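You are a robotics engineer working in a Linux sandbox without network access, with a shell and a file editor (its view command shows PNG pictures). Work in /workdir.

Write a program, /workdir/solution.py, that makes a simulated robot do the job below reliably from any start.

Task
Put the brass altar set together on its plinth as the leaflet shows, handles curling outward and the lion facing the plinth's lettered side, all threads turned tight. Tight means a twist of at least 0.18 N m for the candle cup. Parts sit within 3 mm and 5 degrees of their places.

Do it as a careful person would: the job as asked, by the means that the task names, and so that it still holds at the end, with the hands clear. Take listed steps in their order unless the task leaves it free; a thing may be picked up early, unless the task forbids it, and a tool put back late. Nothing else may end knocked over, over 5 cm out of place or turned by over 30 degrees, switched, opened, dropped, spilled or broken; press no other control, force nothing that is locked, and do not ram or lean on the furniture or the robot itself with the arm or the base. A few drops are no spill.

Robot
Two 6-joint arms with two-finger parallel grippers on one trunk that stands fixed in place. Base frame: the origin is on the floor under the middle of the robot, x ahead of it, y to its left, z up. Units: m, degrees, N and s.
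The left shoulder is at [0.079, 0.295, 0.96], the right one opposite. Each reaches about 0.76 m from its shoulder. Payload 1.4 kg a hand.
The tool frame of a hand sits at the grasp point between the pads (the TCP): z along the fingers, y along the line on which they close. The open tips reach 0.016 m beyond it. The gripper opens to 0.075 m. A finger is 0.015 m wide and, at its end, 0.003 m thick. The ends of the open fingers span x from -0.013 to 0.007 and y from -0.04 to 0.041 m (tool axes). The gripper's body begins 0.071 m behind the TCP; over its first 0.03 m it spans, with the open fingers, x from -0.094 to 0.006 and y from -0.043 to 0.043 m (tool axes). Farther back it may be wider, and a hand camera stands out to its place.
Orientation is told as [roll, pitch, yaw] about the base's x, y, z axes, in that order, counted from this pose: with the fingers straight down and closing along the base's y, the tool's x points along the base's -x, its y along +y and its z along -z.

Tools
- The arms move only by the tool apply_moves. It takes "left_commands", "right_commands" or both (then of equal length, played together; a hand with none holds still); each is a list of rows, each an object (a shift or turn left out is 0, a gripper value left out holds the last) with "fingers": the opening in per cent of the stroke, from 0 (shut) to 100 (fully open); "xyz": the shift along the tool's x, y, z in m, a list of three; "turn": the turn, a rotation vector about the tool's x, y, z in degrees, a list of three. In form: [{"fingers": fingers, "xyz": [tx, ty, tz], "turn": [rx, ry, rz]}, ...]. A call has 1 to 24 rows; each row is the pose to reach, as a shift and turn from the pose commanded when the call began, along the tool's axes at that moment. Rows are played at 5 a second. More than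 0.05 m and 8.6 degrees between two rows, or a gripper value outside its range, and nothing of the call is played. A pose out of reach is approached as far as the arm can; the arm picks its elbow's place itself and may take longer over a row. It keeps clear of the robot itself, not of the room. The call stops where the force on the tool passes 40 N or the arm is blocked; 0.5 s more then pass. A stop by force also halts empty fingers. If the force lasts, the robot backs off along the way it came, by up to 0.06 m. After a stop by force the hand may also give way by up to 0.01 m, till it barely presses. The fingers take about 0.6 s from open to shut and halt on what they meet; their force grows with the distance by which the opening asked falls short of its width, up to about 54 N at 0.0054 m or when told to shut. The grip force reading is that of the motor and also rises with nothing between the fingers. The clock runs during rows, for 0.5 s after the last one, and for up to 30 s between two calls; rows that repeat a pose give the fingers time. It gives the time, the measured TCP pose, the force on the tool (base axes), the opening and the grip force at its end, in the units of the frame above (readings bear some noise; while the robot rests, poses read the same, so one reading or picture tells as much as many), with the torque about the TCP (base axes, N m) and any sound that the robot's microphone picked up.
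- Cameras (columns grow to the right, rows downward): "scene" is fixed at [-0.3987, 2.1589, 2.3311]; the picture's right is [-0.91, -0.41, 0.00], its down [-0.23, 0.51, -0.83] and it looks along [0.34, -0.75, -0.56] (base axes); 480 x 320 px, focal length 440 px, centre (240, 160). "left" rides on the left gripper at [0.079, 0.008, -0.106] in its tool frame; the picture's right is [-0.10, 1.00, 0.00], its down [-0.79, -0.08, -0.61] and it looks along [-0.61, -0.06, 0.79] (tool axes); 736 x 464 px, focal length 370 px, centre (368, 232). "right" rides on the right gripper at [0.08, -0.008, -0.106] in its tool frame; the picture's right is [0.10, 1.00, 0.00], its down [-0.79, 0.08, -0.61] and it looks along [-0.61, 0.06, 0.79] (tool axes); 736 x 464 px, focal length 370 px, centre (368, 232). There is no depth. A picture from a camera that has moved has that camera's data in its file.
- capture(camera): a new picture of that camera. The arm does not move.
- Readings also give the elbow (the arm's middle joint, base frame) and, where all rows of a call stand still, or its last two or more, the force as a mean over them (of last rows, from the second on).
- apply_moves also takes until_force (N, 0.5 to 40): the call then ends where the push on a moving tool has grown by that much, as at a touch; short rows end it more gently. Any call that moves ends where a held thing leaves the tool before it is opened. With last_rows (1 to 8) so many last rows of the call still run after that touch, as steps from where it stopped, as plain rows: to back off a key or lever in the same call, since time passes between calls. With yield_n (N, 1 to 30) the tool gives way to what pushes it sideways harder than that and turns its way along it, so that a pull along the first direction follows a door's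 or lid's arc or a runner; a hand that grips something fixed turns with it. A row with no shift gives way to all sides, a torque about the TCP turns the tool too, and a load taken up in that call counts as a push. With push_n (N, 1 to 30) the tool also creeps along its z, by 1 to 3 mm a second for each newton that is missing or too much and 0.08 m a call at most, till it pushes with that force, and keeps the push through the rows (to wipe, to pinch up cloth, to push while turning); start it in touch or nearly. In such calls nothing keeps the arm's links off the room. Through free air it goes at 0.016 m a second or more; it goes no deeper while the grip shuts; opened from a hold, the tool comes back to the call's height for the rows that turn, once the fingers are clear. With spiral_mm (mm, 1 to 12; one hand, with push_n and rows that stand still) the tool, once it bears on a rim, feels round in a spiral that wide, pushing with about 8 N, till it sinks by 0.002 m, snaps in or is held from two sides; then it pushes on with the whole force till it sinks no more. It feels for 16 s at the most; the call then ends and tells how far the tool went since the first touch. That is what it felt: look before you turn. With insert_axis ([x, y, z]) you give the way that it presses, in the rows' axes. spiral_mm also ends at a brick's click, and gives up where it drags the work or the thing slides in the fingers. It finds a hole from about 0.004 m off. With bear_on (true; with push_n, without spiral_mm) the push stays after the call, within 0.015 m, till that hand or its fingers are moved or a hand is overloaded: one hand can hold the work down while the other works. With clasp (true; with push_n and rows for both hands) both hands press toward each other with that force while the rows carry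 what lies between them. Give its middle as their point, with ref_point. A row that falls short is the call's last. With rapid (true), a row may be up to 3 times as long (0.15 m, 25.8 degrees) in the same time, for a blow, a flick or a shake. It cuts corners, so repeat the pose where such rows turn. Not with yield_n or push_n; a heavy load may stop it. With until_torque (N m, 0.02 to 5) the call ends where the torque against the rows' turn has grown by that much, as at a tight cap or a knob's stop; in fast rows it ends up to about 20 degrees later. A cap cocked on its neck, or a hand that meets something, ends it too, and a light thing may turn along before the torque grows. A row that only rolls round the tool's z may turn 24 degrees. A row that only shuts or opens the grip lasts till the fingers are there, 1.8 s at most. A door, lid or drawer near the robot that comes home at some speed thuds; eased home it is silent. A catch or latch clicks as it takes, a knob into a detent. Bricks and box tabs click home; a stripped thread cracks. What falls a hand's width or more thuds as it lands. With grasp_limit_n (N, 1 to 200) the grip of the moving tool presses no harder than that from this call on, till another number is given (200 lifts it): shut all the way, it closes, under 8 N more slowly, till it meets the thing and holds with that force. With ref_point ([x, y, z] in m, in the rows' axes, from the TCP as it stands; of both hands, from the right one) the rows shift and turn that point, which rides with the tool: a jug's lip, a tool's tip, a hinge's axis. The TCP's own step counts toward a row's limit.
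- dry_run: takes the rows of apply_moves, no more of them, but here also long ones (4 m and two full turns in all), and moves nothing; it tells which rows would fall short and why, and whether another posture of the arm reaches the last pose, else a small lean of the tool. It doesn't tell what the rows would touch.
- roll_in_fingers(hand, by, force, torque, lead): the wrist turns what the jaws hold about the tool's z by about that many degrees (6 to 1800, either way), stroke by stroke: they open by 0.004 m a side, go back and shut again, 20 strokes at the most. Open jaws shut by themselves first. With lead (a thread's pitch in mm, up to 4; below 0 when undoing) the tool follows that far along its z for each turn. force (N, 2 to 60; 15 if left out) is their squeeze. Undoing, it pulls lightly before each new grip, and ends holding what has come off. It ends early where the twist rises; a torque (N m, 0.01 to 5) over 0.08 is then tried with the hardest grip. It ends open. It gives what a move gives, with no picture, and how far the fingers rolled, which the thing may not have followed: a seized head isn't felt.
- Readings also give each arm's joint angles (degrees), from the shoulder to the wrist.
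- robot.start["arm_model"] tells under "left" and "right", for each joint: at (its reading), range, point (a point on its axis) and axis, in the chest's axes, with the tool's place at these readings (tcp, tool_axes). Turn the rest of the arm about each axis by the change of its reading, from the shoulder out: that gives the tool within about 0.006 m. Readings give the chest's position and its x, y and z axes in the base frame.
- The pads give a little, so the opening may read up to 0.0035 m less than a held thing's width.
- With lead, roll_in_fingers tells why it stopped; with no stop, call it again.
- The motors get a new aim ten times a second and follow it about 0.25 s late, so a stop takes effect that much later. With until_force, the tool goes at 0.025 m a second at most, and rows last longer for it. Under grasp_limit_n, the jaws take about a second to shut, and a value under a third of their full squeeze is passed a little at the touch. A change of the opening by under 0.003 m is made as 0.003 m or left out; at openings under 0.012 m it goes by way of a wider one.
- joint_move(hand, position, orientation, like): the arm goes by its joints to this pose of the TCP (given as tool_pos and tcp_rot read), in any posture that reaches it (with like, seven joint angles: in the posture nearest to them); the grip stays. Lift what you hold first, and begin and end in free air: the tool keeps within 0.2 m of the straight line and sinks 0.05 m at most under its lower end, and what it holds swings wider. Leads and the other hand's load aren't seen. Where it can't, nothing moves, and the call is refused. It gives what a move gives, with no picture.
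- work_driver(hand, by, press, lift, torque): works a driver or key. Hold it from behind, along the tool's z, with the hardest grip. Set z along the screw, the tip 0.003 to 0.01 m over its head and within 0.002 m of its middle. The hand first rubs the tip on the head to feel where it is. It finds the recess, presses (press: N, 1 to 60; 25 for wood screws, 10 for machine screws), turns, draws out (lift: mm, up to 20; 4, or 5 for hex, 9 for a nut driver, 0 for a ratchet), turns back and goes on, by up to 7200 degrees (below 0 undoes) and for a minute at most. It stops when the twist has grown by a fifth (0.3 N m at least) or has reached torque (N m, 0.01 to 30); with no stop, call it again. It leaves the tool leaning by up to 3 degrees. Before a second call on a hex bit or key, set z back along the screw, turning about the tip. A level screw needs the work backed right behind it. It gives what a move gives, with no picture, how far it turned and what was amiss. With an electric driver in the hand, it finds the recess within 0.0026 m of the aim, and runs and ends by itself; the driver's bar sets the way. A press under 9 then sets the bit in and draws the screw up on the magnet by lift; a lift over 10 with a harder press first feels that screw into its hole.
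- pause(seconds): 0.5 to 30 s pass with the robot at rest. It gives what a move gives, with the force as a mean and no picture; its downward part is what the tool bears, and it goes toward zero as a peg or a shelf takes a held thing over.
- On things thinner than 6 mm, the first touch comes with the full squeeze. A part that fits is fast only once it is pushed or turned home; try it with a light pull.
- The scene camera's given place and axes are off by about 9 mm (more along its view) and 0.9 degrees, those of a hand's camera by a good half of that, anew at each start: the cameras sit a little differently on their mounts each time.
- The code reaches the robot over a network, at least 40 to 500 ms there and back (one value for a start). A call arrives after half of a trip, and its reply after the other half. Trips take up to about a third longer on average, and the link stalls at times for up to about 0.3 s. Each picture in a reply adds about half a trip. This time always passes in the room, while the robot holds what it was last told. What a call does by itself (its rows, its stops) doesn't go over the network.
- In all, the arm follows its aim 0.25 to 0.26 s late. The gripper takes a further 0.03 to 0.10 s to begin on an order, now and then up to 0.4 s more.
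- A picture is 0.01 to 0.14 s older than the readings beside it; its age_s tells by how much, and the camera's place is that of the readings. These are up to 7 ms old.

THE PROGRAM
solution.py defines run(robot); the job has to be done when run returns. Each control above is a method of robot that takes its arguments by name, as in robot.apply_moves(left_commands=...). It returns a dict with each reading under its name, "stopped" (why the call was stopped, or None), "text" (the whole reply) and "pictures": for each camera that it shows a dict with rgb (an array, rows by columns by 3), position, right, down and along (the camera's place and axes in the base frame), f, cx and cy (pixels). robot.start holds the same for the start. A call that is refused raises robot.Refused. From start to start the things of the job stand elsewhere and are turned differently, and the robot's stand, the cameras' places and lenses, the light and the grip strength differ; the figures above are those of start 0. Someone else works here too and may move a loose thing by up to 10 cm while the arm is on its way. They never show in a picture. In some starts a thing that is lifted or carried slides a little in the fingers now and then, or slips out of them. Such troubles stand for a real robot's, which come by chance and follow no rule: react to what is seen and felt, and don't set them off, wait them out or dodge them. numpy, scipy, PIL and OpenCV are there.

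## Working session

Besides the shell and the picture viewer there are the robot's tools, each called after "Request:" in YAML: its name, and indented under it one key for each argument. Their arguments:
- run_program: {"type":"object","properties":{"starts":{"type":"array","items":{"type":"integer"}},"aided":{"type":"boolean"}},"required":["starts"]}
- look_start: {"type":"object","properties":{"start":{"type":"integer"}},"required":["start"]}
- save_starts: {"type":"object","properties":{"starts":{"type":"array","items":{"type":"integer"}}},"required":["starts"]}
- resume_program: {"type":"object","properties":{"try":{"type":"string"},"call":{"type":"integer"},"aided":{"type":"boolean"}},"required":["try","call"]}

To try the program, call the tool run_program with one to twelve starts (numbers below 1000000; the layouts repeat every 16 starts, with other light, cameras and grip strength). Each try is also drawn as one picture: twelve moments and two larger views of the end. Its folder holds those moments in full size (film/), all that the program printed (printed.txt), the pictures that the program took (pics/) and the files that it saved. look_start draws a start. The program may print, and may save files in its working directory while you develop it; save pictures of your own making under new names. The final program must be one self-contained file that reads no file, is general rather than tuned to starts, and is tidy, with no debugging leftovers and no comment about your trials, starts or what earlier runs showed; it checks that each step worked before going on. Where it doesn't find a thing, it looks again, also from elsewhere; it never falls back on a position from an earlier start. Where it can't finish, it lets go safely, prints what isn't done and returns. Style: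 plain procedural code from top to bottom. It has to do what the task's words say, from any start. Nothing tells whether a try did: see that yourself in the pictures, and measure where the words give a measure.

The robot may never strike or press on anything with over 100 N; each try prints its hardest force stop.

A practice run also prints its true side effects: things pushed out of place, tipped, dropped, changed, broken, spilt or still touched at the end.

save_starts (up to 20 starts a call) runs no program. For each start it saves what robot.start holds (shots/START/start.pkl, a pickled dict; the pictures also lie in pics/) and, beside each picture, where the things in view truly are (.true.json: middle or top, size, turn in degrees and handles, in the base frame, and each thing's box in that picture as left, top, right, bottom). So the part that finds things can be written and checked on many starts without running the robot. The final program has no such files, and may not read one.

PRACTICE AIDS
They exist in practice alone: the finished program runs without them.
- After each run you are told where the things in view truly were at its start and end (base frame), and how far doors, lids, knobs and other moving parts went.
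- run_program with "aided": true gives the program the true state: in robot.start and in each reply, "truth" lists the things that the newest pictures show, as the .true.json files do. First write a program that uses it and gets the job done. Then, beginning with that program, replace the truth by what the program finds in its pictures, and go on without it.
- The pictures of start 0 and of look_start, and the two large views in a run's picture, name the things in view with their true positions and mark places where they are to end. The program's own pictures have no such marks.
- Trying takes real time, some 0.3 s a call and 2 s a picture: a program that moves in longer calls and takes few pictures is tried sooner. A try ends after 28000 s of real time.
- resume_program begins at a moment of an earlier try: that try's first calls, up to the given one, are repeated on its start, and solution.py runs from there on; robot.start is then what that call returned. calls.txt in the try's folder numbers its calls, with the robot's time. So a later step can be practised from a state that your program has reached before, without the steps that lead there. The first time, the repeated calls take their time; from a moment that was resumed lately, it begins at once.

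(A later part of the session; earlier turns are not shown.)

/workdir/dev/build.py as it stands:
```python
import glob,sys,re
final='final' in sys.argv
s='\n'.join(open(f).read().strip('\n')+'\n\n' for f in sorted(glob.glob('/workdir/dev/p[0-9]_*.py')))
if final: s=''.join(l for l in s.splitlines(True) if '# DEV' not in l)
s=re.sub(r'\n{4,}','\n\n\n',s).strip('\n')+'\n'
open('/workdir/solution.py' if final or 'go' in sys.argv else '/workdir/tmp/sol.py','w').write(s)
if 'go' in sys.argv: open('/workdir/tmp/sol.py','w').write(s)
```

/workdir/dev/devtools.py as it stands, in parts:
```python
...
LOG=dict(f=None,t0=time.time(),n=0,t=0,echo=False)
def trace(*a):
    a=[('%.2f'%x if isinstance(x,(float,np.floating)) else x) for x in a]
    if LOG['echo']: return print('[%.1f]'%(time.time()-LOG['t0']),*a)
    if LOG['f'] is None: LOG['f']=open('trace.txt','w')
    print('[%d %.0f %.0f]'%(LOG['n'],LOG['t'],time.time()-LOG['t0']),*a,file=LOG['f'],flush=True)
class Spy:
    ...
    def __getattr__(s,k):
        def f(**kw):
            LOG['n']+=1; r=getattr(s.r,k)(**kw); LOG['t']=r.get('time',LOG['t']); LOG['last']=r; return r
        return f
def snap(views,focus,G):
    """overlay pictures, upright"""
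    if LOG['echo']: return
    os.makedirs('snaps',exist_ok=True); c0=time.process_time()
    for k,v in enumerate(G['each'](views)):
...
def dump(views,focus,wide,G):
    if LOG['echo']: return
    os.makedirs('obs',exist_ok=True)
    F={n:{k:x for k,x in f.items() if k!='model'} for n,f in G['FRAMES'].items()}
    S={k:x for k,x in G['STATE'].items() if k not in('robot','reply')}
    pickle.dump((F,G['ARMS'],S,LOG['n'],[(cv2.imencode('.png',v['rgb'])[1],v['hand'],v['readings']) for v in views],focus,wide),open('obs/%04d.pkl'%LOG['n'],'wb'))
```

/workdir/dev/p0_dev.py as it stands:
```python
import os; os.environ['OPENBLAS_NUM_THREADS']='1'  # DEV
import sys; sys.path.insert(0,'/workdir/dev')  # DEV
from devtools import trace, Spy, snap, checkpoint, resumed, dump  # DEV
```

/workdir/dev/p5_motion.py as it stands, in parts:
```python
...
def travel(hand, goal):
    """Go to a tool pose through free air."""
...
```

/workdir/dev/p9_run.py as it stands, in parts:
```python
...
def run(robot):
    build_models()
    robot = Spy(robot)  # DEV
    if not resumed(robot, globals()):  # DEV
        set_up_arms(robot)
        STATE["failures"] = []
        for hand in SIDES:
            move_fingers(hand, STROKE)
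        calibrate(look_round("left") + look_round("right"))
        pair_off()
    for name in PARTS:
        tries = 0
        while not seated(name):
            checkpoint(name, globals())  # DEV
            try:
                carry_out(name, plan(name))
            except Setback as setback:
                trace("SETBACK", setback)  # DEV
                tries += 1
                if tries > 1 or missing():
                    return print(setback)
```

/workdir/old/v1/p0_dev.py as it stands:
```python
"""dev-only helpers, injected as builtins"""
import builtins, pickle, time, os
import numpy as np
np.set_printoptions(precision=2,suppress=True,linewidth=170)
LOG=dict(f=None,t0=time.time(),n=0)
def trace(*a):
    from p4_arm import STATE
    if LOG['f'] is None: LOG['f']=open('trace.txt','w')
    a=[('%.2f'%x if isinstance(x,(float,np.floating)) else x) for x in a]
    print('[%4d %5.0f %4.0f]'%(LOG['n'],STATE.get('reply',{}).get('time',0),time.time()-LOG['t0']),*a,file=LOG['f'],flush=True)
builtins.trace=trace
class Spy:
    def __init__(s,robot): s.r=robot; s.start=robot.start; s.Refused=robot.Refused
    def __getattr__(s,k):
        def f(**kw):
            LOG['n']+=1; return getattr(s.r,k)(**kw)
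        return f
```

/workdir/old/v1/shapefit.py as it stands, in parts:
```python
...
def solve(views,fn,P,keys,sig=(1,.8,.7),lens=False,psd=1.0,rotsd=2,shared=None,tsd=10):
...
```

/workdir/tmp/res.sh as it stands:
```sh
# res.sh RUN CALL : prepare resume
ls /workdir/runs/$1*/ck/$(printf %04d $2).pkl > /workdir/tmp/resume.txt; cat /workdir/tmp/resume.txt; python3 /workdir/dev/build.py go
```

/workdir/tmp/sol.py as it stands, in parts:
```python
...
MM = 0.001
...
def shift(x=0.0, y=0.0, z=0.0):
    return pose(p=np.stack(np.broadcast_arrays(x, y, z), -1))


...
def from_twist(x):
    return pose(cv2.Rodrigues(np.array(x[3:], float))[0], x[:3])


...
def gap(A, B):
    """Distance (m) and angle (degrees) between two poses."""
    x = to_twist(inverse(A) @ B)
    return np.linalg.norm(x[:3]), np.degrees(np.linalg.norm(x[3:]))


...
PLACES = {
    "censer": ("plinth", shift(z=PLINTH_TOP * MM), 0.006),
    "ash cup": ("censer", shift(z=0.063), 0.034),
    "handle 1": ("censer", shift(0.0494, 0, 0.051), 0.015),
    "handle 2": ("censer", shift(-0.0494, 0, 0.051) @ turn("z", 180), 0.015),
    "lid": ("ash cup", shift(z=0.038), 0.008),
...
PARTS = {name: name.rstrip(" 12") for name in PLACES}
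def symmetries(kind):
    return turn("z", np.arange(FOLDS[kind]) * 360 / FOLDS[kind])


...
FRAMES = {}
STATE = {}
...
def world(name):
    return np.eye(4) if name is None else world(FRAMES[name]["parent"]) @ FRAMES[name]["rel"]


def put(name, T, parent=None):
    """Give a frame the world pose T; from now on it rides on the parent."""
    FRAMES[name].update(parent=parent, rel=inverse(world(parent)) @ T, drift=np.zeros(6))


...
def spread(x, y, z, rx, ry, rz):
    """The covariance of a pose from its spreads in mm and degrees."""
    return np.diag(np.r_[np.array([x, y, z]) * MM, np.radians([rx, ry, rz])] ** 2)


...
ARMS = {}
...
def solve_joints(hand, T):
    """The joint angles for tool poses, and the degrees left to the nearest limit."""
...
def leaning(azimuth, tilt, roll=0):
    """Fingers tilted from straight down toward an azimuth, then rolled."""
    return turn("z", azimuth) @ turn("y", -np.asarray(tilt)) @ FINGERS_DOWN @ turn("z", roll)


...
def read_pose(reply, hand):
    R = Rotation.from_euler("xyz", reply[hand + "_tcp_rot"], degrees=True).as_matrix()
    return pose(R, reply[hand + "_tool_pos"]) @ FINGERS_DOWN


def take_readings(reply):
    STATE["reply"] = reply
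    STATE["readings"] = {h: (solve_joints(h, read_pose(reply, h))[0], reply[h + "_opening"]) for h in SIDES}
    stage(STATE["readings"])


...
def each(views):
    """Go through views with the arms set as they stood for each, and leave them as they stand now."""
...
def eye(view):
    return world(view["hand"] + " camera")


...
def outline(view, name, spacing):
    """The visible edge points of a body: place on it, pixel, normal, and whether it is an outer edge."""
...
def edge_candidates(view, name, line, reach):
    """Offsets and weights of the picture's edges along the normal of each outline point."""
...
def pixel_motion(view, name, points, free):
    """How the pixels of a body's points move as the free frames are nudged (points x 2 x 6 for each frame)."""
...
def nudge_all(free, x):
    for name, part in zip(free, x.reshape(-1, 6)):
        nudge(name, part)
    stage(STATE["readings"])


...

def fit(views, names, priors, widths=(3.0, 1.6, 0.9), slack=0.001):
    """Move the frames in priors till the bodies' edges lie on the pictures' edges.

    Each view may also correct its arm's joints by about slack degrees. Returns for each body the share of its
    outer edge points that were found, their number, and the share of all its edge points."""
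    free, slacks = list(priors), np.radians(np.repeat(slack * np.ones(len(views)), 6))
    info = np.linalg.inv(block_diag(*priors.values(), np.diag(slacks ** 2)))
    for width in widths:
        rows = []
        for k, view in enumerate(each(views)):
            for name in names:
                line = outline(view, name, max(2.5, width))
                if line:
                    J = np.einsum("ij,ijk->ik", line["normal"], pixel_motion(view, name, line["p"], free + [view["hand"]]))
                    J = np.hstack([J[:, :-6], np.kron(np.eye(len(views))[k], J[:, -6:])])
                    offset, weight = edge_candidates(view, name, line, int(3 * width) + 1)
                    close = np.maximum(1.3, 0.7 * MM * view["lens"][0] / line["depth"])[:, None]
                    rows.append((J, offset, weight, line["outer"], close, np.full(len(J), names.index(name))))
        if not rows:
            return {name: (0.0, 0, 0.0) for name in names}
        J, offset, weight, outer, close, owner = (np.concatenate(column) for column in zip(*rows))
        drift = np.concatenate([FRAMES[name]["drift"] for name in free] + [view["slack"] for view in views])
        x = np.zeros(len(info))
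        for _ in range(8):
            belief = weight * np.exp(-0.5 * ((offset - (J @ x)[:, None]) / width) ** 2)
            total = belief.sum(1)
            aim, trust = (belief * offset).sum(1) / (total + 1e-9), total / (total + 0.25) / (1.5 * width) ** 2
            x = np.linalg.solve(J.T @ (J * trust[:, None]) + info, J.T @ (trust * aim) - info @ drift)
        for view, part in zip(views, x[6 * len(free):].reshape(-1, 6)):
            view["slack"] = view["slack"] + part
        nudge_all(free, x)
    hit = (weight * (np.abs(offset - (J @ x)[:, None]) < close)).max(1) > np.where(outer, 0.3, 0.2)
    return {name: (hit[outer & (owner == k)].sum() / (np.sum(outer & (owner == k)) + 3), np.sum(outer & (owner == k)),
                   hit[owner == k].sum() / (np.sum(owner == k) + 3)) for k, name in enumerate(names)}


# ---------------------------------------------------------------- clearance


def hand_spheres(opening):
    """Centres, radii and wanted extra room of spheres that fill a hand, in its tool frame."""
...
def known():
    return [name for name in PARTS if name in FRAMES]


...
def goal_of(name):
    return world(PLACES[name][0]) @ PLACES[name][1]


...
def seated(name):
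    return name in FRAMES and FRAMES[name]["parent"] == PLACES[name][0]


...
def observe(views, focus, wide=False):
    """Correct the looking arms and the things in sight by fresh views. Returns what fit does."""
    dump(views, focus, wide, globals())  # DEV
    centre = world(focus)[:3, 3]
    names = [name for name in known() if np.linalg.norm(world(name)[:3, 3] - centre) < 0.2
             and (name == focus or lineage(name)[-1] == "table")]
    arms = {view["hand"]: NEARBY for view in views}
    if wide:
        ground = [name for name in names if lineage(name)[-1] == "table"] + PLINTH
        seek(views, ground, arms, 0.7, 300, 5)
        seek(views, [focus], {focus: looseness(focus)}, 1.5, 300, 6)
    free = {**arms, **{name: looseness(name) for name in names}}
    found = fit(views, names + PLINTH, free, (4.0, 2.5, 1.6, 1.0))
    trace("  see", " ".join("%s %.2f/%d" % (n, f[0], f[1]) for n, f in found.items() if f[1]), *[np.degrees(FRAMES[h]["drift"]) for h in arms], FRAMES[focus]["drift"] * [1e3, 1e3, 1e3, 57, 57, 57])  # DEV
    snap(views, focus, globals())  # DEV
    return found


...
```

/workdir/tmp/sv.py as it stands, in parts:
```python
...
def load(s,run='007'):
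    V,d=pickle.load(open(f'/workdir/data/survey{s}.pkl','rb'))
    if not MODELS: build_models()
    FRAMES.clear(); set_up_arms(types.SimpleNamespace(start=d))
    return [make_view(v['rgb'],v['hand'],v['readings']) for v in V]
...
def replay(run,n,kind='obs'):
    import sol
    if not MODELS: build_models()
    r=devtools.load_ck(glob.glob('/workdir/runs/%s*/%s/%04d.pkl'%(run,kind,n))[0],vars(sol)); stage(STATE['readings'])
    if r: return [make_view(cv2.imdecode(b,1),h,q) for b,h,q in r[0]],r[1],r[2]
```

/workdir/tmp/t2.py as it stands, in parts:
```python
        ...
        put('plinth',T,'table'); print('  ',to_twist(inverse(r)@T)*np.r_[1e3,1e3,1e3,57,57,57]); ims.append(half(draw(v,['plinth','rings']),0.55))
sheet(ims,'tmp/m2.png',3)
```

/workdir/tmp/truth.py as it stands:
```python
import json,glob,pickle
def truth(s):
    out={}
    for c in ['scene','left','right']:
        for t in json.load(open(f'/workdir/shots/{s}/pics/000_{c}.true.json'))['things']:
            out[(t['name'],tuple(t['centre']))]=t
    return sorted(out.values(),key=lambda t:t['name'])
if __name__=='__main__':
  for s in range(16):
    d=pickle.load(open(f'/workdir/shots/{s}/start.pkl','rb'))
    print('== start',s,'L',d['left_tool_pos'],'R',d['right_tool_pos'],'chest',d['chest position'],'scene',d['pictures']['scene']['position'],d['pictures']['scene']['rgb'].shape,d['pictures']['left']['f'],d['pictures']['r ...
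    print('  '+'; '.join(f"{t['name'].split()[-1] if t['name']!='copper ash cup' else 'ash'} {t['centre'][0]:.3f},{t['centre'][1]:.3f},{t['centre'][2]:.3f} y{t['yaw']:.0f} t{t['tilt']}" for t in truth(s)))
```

View /workdir/tmp/m.png

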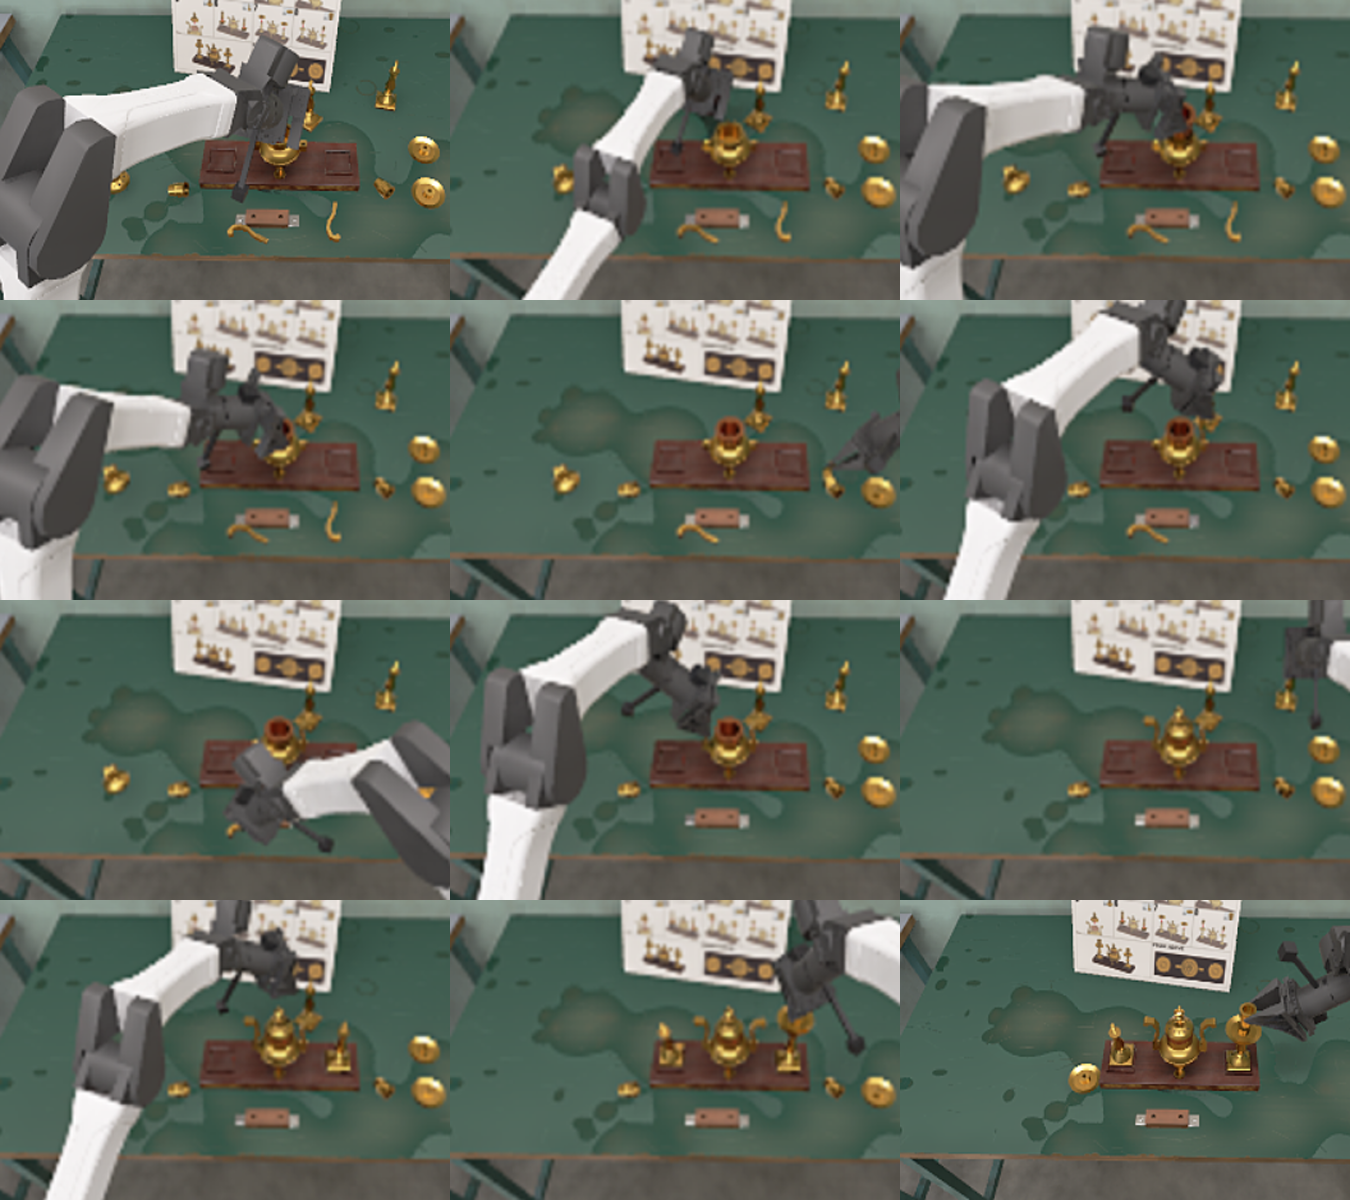

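```bash
cd /workdir; awk '/MOVE candlestick 2/,/PLACED candlestick 2/' runs/011_start2/trace.txt | cut -c1-230;  grep "hover" runs/011_start2/trace.txt | cut -c2-60 | awk '{printf "%s%s", $0, (NR%3?" | ":"\n")}'; cat > tmp/t3.py <<'E'
from sv import *
for n in (69,293,308):
    try: V,f,w=replay('011',n)
    except Exception as e: print(n,sorted(glob.glob('runs/011*/obs/0%02d*'%(n//10)))); continue
    print(n,f,ARMS[V[0]['hand']]['read'])
E
python3 tmp/t3.py
```

```text
[285 407 484] MOVE candlestick 2 left place 0.50 24.00 60.13 60.00
[291 420 498]   see censer 0.19/33 ash cup 0.25/13 handle 1 0.85/17 lid 0.42/30 candlestick 1 0.92/162 candlestick 2 0.88/193 plinth 0.77/28 [-0.29  0.09  0.72  0.63  0.   -0.54] [ 0.08 -0.63 -0.59 -0.05  0.16 -0.14]
[293 423 501]   see handle 1 0.54/23 candlestick 1 0.91/189 candlestick 2 0.97/196 plinth 0.86/33 [-0.62 -0.25  0.9   0.67 -0.51 -0.84] [-0.04  0.47 -0.57  0.32  0.42 -0.38]
[300 430 509] grasp error [ 5.17 -2.43  1.44  0.17  0.8  -0.39]
[301 432 511] closed 23.10 24.00 60.30
[303 433 515]   see candlestick 1 0.94/200 candlestick 2 0.85/222 plinth 0.70/34 [-0.69 -0.24  1.72  1.31 -1.33 -0.65] [-2.87  3.23 -0.73 -0.87  3.37  1.83]
[305 440 527]   see censer 0.31/75 ash cup 0.71/11 handle 1 0.79/30 handle 2 0.96/108 lid 0.81/116 candlestick 2 0.84/222 [ 0.06  1.15 -0.22 -0.3   0.47 -0.06] [ 0.69  0.   -1.47  0.61  2.21  0.47]
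[308 443 534]   see censer 0.51/146 ash cup 0.73/12 handle 1 0.78/33 handle 2 0.96/108 lid 0.83/113 candlestick 2 0.82/223 plinth 0.00/16 rings 0.31/10 [ 0.07  1.34 -0.5  -0.21  0.68  0.03] [ 0.38 -0.04 -0.92  0.53  0.82  0.24]
[310 445 538]   see censer 0.49/158 ash cup 0.79/11 handle 1 0.72/33 handle 2 0.96/102 lid 0.80/112 candlestick 2 0.82/222 plinth 0.00/21 rings 0.43/18 [ 0.11  1.23 -0.58 -0.12  0.63  0.04] [ 0.47 -0.03 -1.09  0.46  0.95  0.21]
[311 447 541]   hover [ 0.86 -1.43  2.63] 0.19
[312 448 542]   hover [-0.69  0.19  1.  ] 0.16
[313 449 543]   hover [-0.56  0.1   1.48] 0.16
[314 450 545]   hover [0.14 0.8  1.72] 0.20
[315 451 546]   hover [0.25 0.19 1.64] 0.27
[316 452 550] stopped stopped in row 5 (left hand): the force on the tool changed by as much
[316 452 550] lowered [ 9.63 -1.12  7.22] [1.2, -1.0, -0.9]
[317 454 554] stopped stopped in row 5 (left hand): the force on the tool changed by as much
[317 454 554] lowered [ 8.82 -2.86  6.59] [0.8, 0.1, 1.4]
[318 454 557]   see censer 0.49/173 ash cup 0.71/11 handle 1 0.57/18 handle 2 0.96/104 lid 0.63/111 candlestick 2 0.83/220 plinth 0.00/27 rings 0.48/24 [-0.07  1.2  -0.72 -0.11  0.73 -0.03] [ 1.78 -0.89 -3.42  0.74  1.09 -0.33]
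[318 454 557] seated? [ 7.82 -0.74  7.39] 2.27
[322 459 565]   see censer 0.56/126 ash cup 0.73/8 handle 1 0.83/45 handle 2 0.95/93 lid 0.83/95 candlestick 2 0.42/192 plinth 0.46/21 rings 0.44/6 [-0.23  1.35 -0.99  0.27 -0.03 -0.48] [ 1.44 -1.44 -0.65  1.39  1.71  1.  ]
[322 459 565] PLACED candlestick 2 [2.57 6.33 6.75 3.5  0.95 0.73]
97 152 64]   hover [ 0.59 -0.62  3.36] 0.62 | 98 153 65]   hover [ 0.67 -0.15  3.79] 0.28 | 99 154 67]   hover [-0.47  0.24  2.36] 0.37
100 155 68]   hover [-0.85 -0.14 -0.35] 0.33 | 101 156 70]   hover [-0.96 -0.28 -0.03] 0.24 | 102 156 72]   hover [ 1.84 -0.77  3.5 ] 0.21
103 157 73]   hover [-1.1   1.03 -0.59] 0.46 | 154 234 197]   hover [ 0.16 -0.67  5.32] 0.46 | 155 235 199]   hover [-0.96 -0.72  3.2 ] 0.24
156 236 200]   hover [1.49 0.39 2.2 ] 0.26 | 157 236 202]   hover [ 0.74 -0.08  0.69] 0.21 | 158 237 204]   hover [-0.45 -0.33  0.26] 0.08
159 238 206]   hover [-0.86  0.52  0.53] 0.24 | 160 239 208]   hover [1.13 0.99 2.61] 0.37 | 209 311 326]   hover [0.34 1.06 2.42] 0.40
210 312 327]   hover [-0.31  0.4   0.13] 0.12 | 211 313 329]   hover [ 2.15 -0.93  5.14] 0.56 | 212 314 330]   hover [0.34 0.01 2.78] 0.24
243 354 395]   hover [-0.17  0.3   0.3 ] 0.30 | 273 394 459]   hover [1.43 0.62 2.25] 0.33 | 274 395 460]   hover [0.35 1.25 1.86] 0.24
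275 396 462]   hover [ 0.37 -0.73  1.54] 0.17 | 276 397 463]   hover [ 0.53 -0.    1.74] 0.13 | 277 398 465]   hover [0.98 1.26 2.21] 0.08
278 399 466]   hover [-0.58 -1.41 -0.02] 0.30 | 279 400 468]   hover [-0.47 -1.33  0.1 ] 0.18 | 311 447 541]   hover [ 0.86 -1.43  2.63] 0.19
312 448 542]   hover [-0.69  0.19  1.  ] 0.16 | 313 449 543]   hover [-0.56  0.1   1.48] 0.16 | 314 450 545]   hover [0.14 0.8  1.72] 0.20
315 451 546]   hover [0.25 0.19 1.64] 0.27 | 347 493 614]   hover [-0.32 -0.84  4.67] 0.25 | 348 494 616]   hover [-0.12 -0.14  3.08] 0.28
377 534 684]   hover [ 1.55 -1.49  0.86] 0.53 | 378 534 687]   hover [ 0.33 -0.4   0.77] 0.28 | 379 535 689]   hover [0.42 0.76 3.6 ] 0.16
380 536 690]   hover [-0.82 -0.58  1.13] 0.23 | 381 537 691]   hover [-0.19  0.83  3.  ] 0.16 | 382 538 693]   hover [-0.28 -1.69 -1.47] 0.21
383 539 694]   hover [0.46 1.53 2.99] 0.53 | 414 580 777]   hover [-0.04  0.56  4.59] 0.32 | 415 580 778]   hover [ 1.3  -0.06  4.57] 0.18
416 581 780]   hover [-0.14  0.21  2.47] 0.18 | 69 ash cup [22.29 64.19 49.23 17.83 92.84  1.26]
293 candlestick 2 [ 23.27  60.81  54.75   3.19  53.08 -26.78]
308 candlestick 2 [ 13.58  13.98 136.15 -42.48  74.61  -5.35]
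```

```bash
cd /workdir; python3 - <<'E'
p='dev/devtools.py'; s=open(p).read()
s+='''def experiment(G):
    if not os.path.exists('/workdir/tmp/exp_on'): return False
    exec(open('/workdir/tmp/exp.py').read(),G); return True
'''
s=s.replace("LOG['last']=r; return r","""LOG['last']=r
            if k!='capture' and 'left_ft_force' in r:
                if 'c' not in LOG: LOG['c']=open('calls.log','w')
                h='right' if 'right_commands' in kw or kw.get('hand')=='right' else 'left'
                print(LOG['n'],h,len(kw.get(h+'_commands',[])),*[r[h+x] for x in('_ft_force','_ft_torque','_joint angles','_opening')],(r['stopped'] or '')[:60],file=LOG['c'],flush=True)
            return r""")
open(p,'w').write(s)
p='dev/p9_run.py'; s=open(p).read()
s=s.replace('''    for name in PARTS:
        tries = 0''','''    if experiment(globals()): return  # DEV
    for name in PARTS:
        tries = 0''')
open(p,'w').write(s)
E
sed -i 's/resumed, dump/resumed, dump, experiment/' dev/p0_dev.py
cat > tmp/exp.py <<'E'
import pickle
out=[]
rng=np.random.default_rng(0); R=STATE['robot']
for T in (shift(0.53,0.15,0.95)@leaning(-15,40), shift(0.66,0.25,0.92)@leaning(-5,50,30)):
    travel('left',T); rec=[]
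    def go(rows):
        r=R.apply_moves(left_commands=[dict(xyz=list(map(float,x[:3])),turn=list(map(float,np.degrees(x[3:])))) for x in rows]); take_readings(r)
        rec.append((np.array(rows),read_pose(r,'left'),r['left_ft_force'],r['left_joint angles'])); return r
    r=go([np.zeros(6)]); trace(r['text'])
    go([np.zeros(6)])
    up=np.r_[T[2,:3],0,0,0]*MM
    for k in range(10): go([-up*0.7])
    for k in range(10): go([up*0.7])
    for k in range(30): go([np.r_[rng.normal(0,1.5*MM,3),rng.normal(0,0.003,3)]])
    out.append(rec)
pickle.dump((out,STATE['chest']),open('servo.pkl','wb'))
E
touch tmp/exp_on; bash tmp/res.sh 009 60
```

```text
/workdir/runs/009_start2/ck/0060.pkl
```

Request:
resume_program:
  try: "009_start2"
  call: 60

```text
start 2: the program ran to its end; ended at 209 s after 106 calls; force stops 0; side effects: none; picture: runs/012_start2/film.png
truly, at the start (base frame, m): wooden plinth middle [0.528, 0.021, 0.757], turned -90.0 degrees; brass censer middle [0.597, 0.304, 0.788], turned -102.0 degrees; copper ash cup middle [0.698, 0.071, 0.763], turned 158.0 degrees; lion lid middle [0.486, 0.383, 0.771], turned -107.0 degrees; curled handle middle [0.368, 0.083, 0.747], turned 157.0 degrees; brass candlestick middle [0.662, -0.047, 0.806], turned 53.0 degrees; drip pan middle [0.579, -0.316, 0.748], turned -99.0 degrees; curled handle middle [0.402, -0.097, 0.747], turned -102.0 degrees; brass candlestick middle [0.723, -0.246, 0.806], turned -12.0 degrees; drip pan middle [0.469, -0.306, 0.748], turned -19.0 degrees; candle cup middle [0.465, 0.241, 0.755], turned 86.0 degrees; candle cup middle [0.476, -0.206, 0.755], turned 34.0 degrees
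truly, at the end (base frame, m): wooden plinth middle [0.528, 0.021, 0.757], turned -90.0 degrees; brass censer middle [0.529, 0.02, 0.815], turned -91.0 degrees; copper ash cup middle [0.698, 0.071, 0.763], turned 158.0 degrees; lion lid middle [0.486, 0.383, 0.771], turned -107.0 degrees; curled handle middle [0.368, 0.083, 0.747], turned 157.0 degrees; brass candlestick middle [0.662, -0.047, 0.806], turned 53.0 degrees; drip pan middle [0.579, -0.316, 0.748], turned -99.0 degrees; curled handle middle [0.402, -0.097, 0.747], turned -102.0 degrees; brass candlestick middle [0.723, -0.246, 0.806], turned -12.0 degrees; drip pan middle [0.469, -0.306, 0.748], turned -19.0 degrees; candle cup middle [0.465, 0.241, 0.755], turned 86.0 degrees; candle cup middle [0.476, -0.206, 0.755], turned 34.0 degrees; leaflet middle [0.881, 0.09, 0.873], turned -99.0 degrees
```

```bash
cd /workdir; head -c 1100 runs/012_start2/trace.txt; cat > tmp/t3.py <<'E'
from sv import *
replay('009',60,'ck')
out,ch=pickle.load(open('runs/012_start2/servo.pkl','rb'))
W,H=1400,900; im=np.full((H,W,3),255,np.uint8)
for j,rec in enumerate(out):
    C=rec[0][1]; Q=[];QC=[]
    for rows,T,F,ja in rec:
        C=C@from_twist(rows[-1]); Q.append(solve_joints('left',T)[0]); QC.append(solve_joints('left',C)[0])
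    Q=np.array(Q);QC=np.array(QC); print(Q[0])
    for k in range(6):
        for A,c in ((QC,(0,0,255)),(Q,(255,0,0))):
            y=(k+.5)*150-(A[:,k]-QC[:,k].mean())*min(90,65/np.abs(QC[:,k]-QC[:,k].mean()).max()); x=j*700+20+13*np.arange(len(y))
            cv2.polylines(im,[np.int32(np.c_[x,y])],False,c,1,cv2.LINE_AA)
            for a,b in zip(x,y): cv2.circle(im,(int(a),int(b)),2,c,-1)
    print('lag range',(Q-QC).min(0),(Q-QC).max(0)); print('F',np.array([r[2] for r in rec]).std(0))
cv2.imwrite('tmp/m2.png',im)
E
python3 tmp/t3.py
```

```text
[62 111 8] time: 111.2
left_tool_pos: [0.5461, 0.1052, 0.9857]
left_tcp_rot: [-0.1, -49.4, -17.9]
left_ft_force: [-2.7, 1.1, -0.7]
left_mean force: [-2.01, 0.51, -0.84]
left_ft_torque: [-0.01, -0.04, 0.04]
left_opening: 0.0728
left_grasp_force: 0.1
left_joint angles: [22.7, 22.2, 0.0, 88.2, 20.4, 93.5, 3.1]
left_elbow: [0.1701, 0.254, 1.204]
right_tool_pos: [0.1781, -0.5062, 1.0233]
right_tcp_rot: [-0.9, 0.3, -30.9]
right_ft_force: [-0.3, 0.5, -0.3]
right_mean force: [0.08, 0.11, -0.01]
right_ft_torque: [-0.01, -0.01, -0.02]
right_opening: 0.0749
right_grasp_force: 0.0
right_joint angles: [-55.1, 1.6, 0.0, 93.2, 85.1, 91.0, -24.2]
right_elbow: [0.0761, -0.3221, 1.2239]
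left joints allow a turn about the tool's z of: [120.0, -110.0]
chest position: [0.0, -0.0, 0.9599]
chest axes: [[1.0, 0.0, 0.0], [0.0, 1.0, 0.0], [0.0, 0.0, 1.0]]
head pan, tilt: [0.8, 56.7]
[115 161 52] time: 161.1
left_tool_pos: [0.6816, 0.2001, 0.965]
left_tcp_rot: [40.1, -48.3, -56.8]
left_ft_force: [-3.8, 0.2, 0.2]
left_mean force: [-2.7, 0.55, 0.08]
left_ft_torque: [0.03, -0.01, 0.05]
left_opening: 0.0728
left_g[22.68 22.14 88.19 20.37 93.55  3.13]
lag range [-0.17 -0.37 -0.65  0.   -0.59 -0.53] [0.21 0.53 0.51 1.63 0.28 0.27]
F [1.63 0.79 0.82]
[ 11.77  41.12  71.44   8.07  92.95 -28.1 ]
lag range [-0.06 -0.65 -0.02 -1.36 -0.48 -0.45] [0.26 0.29 1.85 0.37 0.41 0.08]
F [2.33 0.68 0.73]
```

View /workdir/tmp/m2.png

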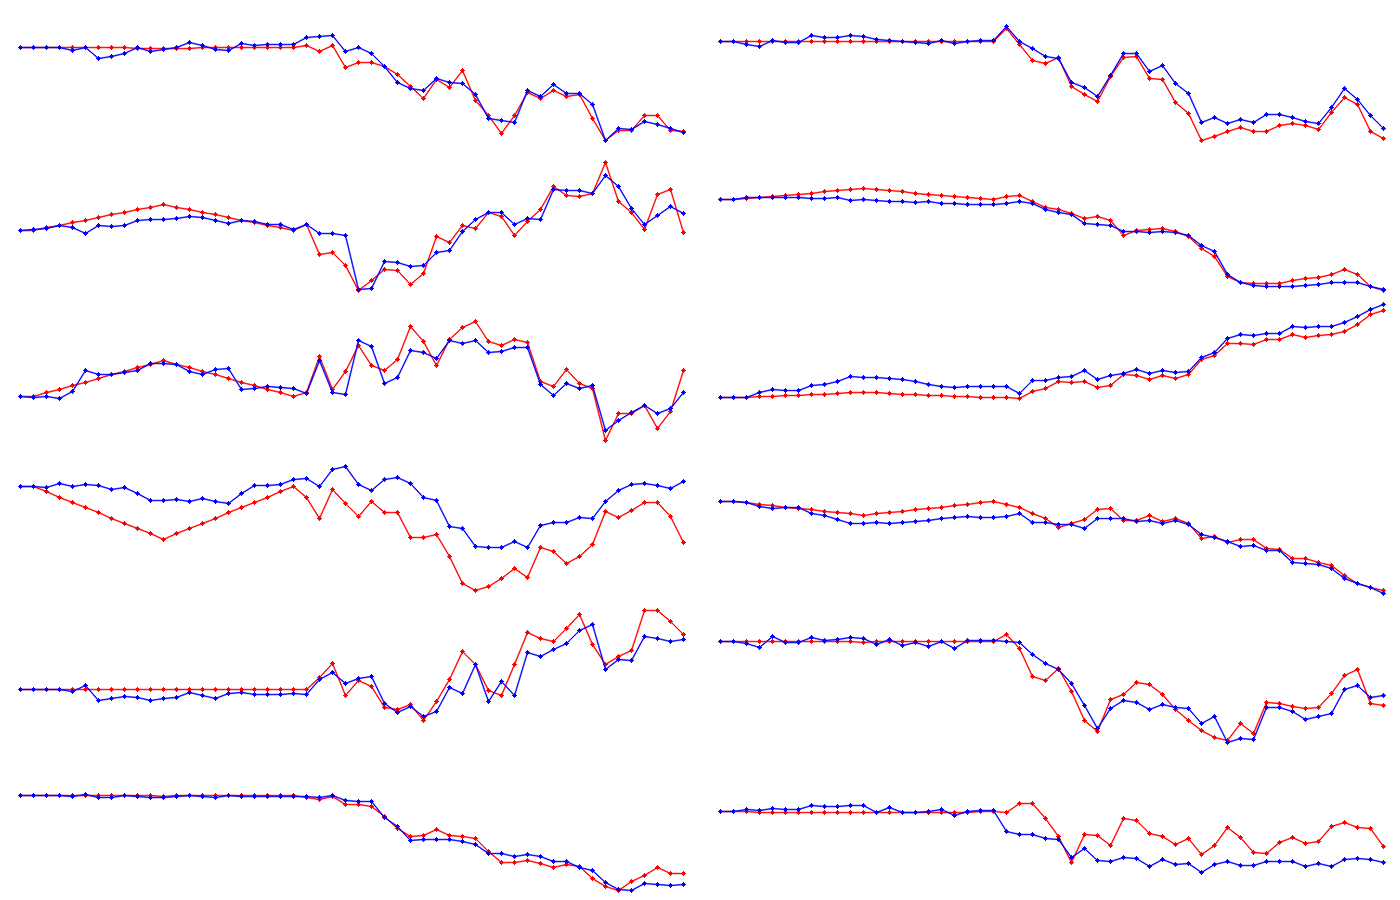

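```bash
cd /workdir; cat > tmp/t3.py <<'E'
from sv import *
np.set_printoptions(precision=1)
out,ch=pickle.load(open('runs/012_start2/servo.pkl','rb'))
for j,rec in enumerate(out):
    C=rec[0][1]; E=[];D=[]
    for rows,T,F,ja in rec:
        C0=C;C=C@from_twist(rows[-1]); E.append((T-C)[:3,3]*1e3); D.append((C-C0)[:3,3]*1e3)
    E=np.array(E);D=np.array(D); print(E[:22].T); print(E[22:].std(0),np.diff(E[21:],axis=0).std(0))
    X=np.c_[E[21:-1],D[22:],np.ones(30)]; A=np.linalg.lstsq(X,E[22:],rcond=None)[0]; print(np.round(A.T,2).tolist(),(E[22:]-X@A).std(0))
E
python3 tmp/t3.py; sed -n 2,3p runs/012_start2/calls.log
```

```text
[[ 0.   0.1 -0.  -0.2 -0.7 -3.  -2.3 -2.3 -2.8 -2.9 -2.9 -3.1 -3.  -2.2 -2.  -2.  -1.6 -0.7 -1.3 -1.4 -1.3 -1.5]
 [ 0.   0.   0.   0.1  0.5  1.4  2.   1.7  1.6  0.8  1.2  1.1  0.8 -0.   0.3  0.7  0.9 -0.4  0.  -0.  -0.1  0. ]
 [ 0.   0.   0.6  0.9  0.6 -1.8 -1.4 -0.5 -0.4 -0.5 -0.6  0.1 -0.6 -0.2 -0.5 -1.4 -1.5  0.3 -0.8 -1.4 -2.  -2. ]]
[0.7 0.7 1.2] [0.9 0.7 1.4]
[[0.24, 0.18, -0.03, -0.03, 0.09, 0.13, -1.84], [-0.01, 0.66, 0.04, -0.0, -0.23, -0.01, 0.23], [-0.05, 0.24, 0.38, 0.52, -0.09, -0.16, -1.33]] [0.6 0.5 0.8]
[[ 0.   0.   0.1 -0.8 -1.7 -1.9 -2.1 -2.9 -2.7 -3.2 -4.3 -4.2 -4.  -3.2 -3.1 -2.4 -1.4 -0.9 -0.6 -1.1 -1.  -0.9]
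 [ 0.   0.   0.3  0.5  0.6  0.6  0.6 -0.1  0.   0.2  0.2  0.3  0.4  0.6  0.5  0.6  0.3 -0.   0.1  0.3  0.2  0.2]
 [ 0.   0.  -0.5 -2.4 -3.9 -3.3 -2.6 -4.  -3.1 -4.8 -5.2 -4.6 -4.8 -3.7 -3.9 -3.1 -1.5 -0.  -0.2 -1.3 -2.3 -3. ]]
[0.6 0.8 1.6] [0.7 0.5 1.8]
[[0.41, -0.06, -0.05, -0.01, -0.01, 0.15, -1.45], [-0.01, 0.78, 0.02, -0.08, -0.09, -0.01, -0.12], [-0.65, -0.04, 0.25, 0.77, -0.26, -0.09, -3.48]] [0.5 0.4 1. ]
62 left 1 [-2.7, 1.1, -0.7] [-0.01, -0.04, 0.04] [22.7, 22.2, 0.0, 88.2, 20.4, 93.5, 3.1] 0.0728 
63 left 1 [-1.2, 1.5, 0.5] [-0.01, -0.03, 0.03] [22.7, 22.2, 0.0, 88.2, 20.4, 93.5, 3.1] 0.0728 
```

```bash
cd /workdir; python3 - <<'E'
p='dev/p4_vision.py'; s=open(p).read()
a=s.index('def fit(views, names, priors')
s=s[:a]+'''def fit(views, names, priors, widths=(3.0, 1.6, 0.9), slack=0.001):
    """Move the frames in priors till the bodies' edges lie on the pictures' edges.

    Each view may also correct its arm's joints by about slack degrees, and each outline may be a little bolder or
    leaner. Returns for each body the share of its outer edge points that were found, their number, and the share
    of all its edge points."""
    free, slacks = list(priors), np.radians(np.repeat(slack * np.ones(len(views)), 6))
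    for width in widths:
        rows, bold = [], []
        for k, view in enumerate(each(views)):
            for name in names:
                line = outline(view, name, max(2.5, width))
                if line:
                    J = np.einsum("ij,ijk->ik", line["normal"], pixel_motion(view, name, line["p"], free + [view["hand"]]))
                    J = np.hstack([J[:, :-6], np.kron(np.eye(len(views))[k], J[:, -6:])])
                    offset, weight = edge_candidates(view, name, line, int(3 * width) + 1)
                    scale = MM * view["lens"][0] / line["depth"][:, None]
                    rows.append((J, offset, weight, line["outer"], scale, np.full(len(J), names.index(name))))
                    bold.append((0.3 + 0.15 * scale) * line["outer"][:, None])
        if not rows:
            return {name: (0.0, 0, 0.0) for name in names}
        J, offset, weight, outer, scale, owner = (np.concatenate(column) for column in zip(*rows))
        J = np.hstack([J, block_diag(*bold)])
        info = np.linalg.inv(block_diag(*priors.values(), np.diag(slacks ** 2), np.eye(len(bold))))
        drift = np.concatenate([FRAMES[name]["drift"] for name in free] + [view["slack"] for view in views])
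        drift, x = np.r_[drift, np.zeros(len(bold))], np.zeros(len(info))
        for _ in range(8):
            belief = weight * np.exp(-0.5 * ((offset - (J @ x)[:, None]) / width) ** 2)
            total = belief.sum(1)
            aim = (belief * offset).sum(1) / (total + 1e-9)
            trust = total / (total + 0.25) / ((1.5 * width) ** 2 + TUNE * scale[:, 0] ** 2)
            x = np.linalg.solve(J.T @ (J * trust[:, None]) + info, J.T @ (trust * aim) - info @ drift)
        for view, part in zip(views, x[6 * len(free):-len(bold)].reshape(-1, 6)):
            view["slack"] = view["slack"] + part
        nudge_all(free, x[:6 * len(free)])
    miss = np.abs(offset - (J @ x)[:, None])
    hit = (weight * (miss < np.maximum(1.3, 0.7 * scale))).max(1) > np.where(outer, 0.3, 0.2)
    return {name: (hit[outer & (owner == k)].sum() / (np.sum(outer & (owner == k)) + 3), np.sum(outer & (owner == k)),
                   hit[owner == k].sum() / (np.sum(owner == k) + 3)) for k, name in enumerate(names)}
TUNE = 0.5
'''
open(p,'w').write(s)
E
cat > tmp/t3.py <<'E'
from sv import *
import sol
devtools.trace=sol.trace=lambda *a:None
np.set_printoptions(precision=1)
for tune in (0,0.5,2):
  sol.TUNE=tune
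  for n in (110,168,220,249,285,354):
    V,f,w=replay('011',n)
    for k in known():
        if seated(k):
            G=goal_of(k); put(k,min(G@symmetries(PARTS[k]),key=lambda T:gap(T,world(k))[1]),PLACES[k][0])
    L=sol.looseness; sol.looseness=lambda m:spread(3,3,3,2,2,2) if m==f else L(m)
    r=observe(V,f,True); sol.looseness=L
    print(tune,f,FRAMES[f]['drift']*np.r_[1e3,1e3,1e3,57,57,57],np.degrees(FRAMES[V[0]['hand']]['drift']),' '.join('%s %.2f/%d'%(k[:3],x[0],x[1]) for k,x in r.items() if x[1]>20))
E
python3 tmp/t3.py
```

```text
0 ash cup [ 1.1  1.6  0.   0.   0.9 -0.1] [-0.3  0.5 -0.   0.1  0.3 -0.4] cen 0.65/108 ash 0.92/81 can 0.82/128 pli 0.82/25
0 handle 1 [ 1.7 -0.9  0.7 -0.7  0.9  0.1] [ 0.   0.2  0.5  0.4  0.4 -0.1] ash 0.96/76 han 0.96/88 can 0.93/73
0 handle 2 [-3.   0.2  1.9  0.3  0.4  0.6] [-0.1  0.1  0.4  0.2  0.5 -0.3] cen 0.83/205 ash 0.91/43 han 0.77/59 can 0.88/191 pli 0.92/69 rin 0.58/42
0 lid [ 0.3 -0.3 -0.8 -1.2 -0.1 -0.2] [-0.2  0.5  0.2 -0.1 -0.1  0.1] han 0.97/118 han 0.87/123 lid 0.78/149 can 0.74/97
0 candlestick 1 [-0.7  4.  -1.6  0.7 -0.   0.4] [-0.1  0.3 -0.1  0.1  0.  -0.3] cen 0.65/172 han 0.97/102 han 0.84/87 lid 0.83/131 can 0.71/160 can 0.81/110 pli 0.94/101 rin 0.88/83
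0 drip pan 1 [-0.8  0.3 -0.3  0.1 -0.2 -0.1] [ 0.2  0.2  0.   0.2  0.3 -0.1] cen 0.85/147 han 0.64/30 han 0.93/55 lid 0.85/105 can 0.87/121 dri 0.98/135 pli 0.85/113 rin 0.83/74
0.5 ash cup [ 0.5  1.   0.1 -0.1  0.7  0. ] [-0.3  0.5 -0.   0.1  0.3 -0.3] cen 0.61/110 ash 0.93/78 can 0.83/129 pli 0.82/25
0.5 handle 1 [ 1.3 -0.8  0.8 -0.6  0.8  0.1] [ 0.   0.2  0.5  0.3  0.4 -0.1] ash 0.96/76 han 0.96/90 can 0.93/69
0.5 handle 2 [-1.6  0.1  1.7  0.2 -0.   0.6] [-0.   0.1  0.4  0.2  0.5 -0.3] cen 0.86/207 ash 0.91/43 han 0.77/58 can 0.89/189 pli 0.92/69 rin 0.60/42
0.5 lid [ 0.4  0.1 -0.7 -0.7 -0.1 -0.1] [-0.2  0.5  0.2 -0.1 -0.1  0.1] han 0.96/119 han 0.86/122 lid 0.72/147 can 0.76/96
0.5 candlestick 1 [-0.5  3.4 -1.7  0.2 -0.2  0.1] [-0.1  0.3 -0.1  0.1  0.1 -0.2] cen 0.67/171 han 0.97/102 han 0.84/87 lid 0.81/126 can 0.73/159 can 0.81/110 pli 0.94/101 rin 0.88/81
0.5 drip pan 1 [-0.6  0.1 -0.1  0.3 -0.1 -0.1] [ 0.2  0.1  0.1  0.1  0.3 -0.1] cen 0.83/142 han 0.67/30 han 0.93/55 lid 0.84/110 can 0.84/120 dri 0.98/135 pli 0.85/113 rin 0.83/73
2 ash cup [-0.1  0.6  0.3 -0.2  0.5  0. ] [-0.3  0.5 -0.   0.1  0.4 -0.3] cen 0.64/108 ash 0.95/72 can 0.84/127 pli 0.76/26
2 handle 1 [ 1.  -0.6  0.9 -0.4  0.7  0.1] [ 0.   0.2  0.5  0.3  0.4 -0.1] ash 0.96/75 han 0.96/90 can 0.92/69
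2 handle 2 [-1.1  0.1  1.5  0.3  0.1  0.5] [-0.   0.1  0.4  0.2  0.5 -0.3] cen 0.87/203 ash 0.93/40 han 0.77/59 can 0.87/193 pli 0.92/69 rin 0.61/41
2 lid [ 0.3  0.  -0.6 -0.4 -0.  -0.2] [-0.2  0.5  0.2 -0.1 -0.1  0. ] han 0.97/119 han 0.87/122 lid 0.69/143 can 0.73/97
2 candlestick 1 [-0.3  1.9 -0.8  0.5 -0.   0.4] [-0.1  0.2 -0.1  0.1  0.1 -0.2] cen 0.64/167 han 0.96/102 han 0.84/87 lid 0.81/130 can 0.72/164 can 0.83/106 pli 0.94/100 rin 0.89/81
2 drip pan 1 [-0.5 -0.1 -0.1  0.4 -0.  -0.1] [ 0.2  0.1  0.1  0.1  0.3 -0.1] cen 0.84/145 han 0.67/30 han 0.93/55 lid 0.83/110 can 0.82/119 dri 0.98/135 pli 0.85/113 rin 0.83/74
```

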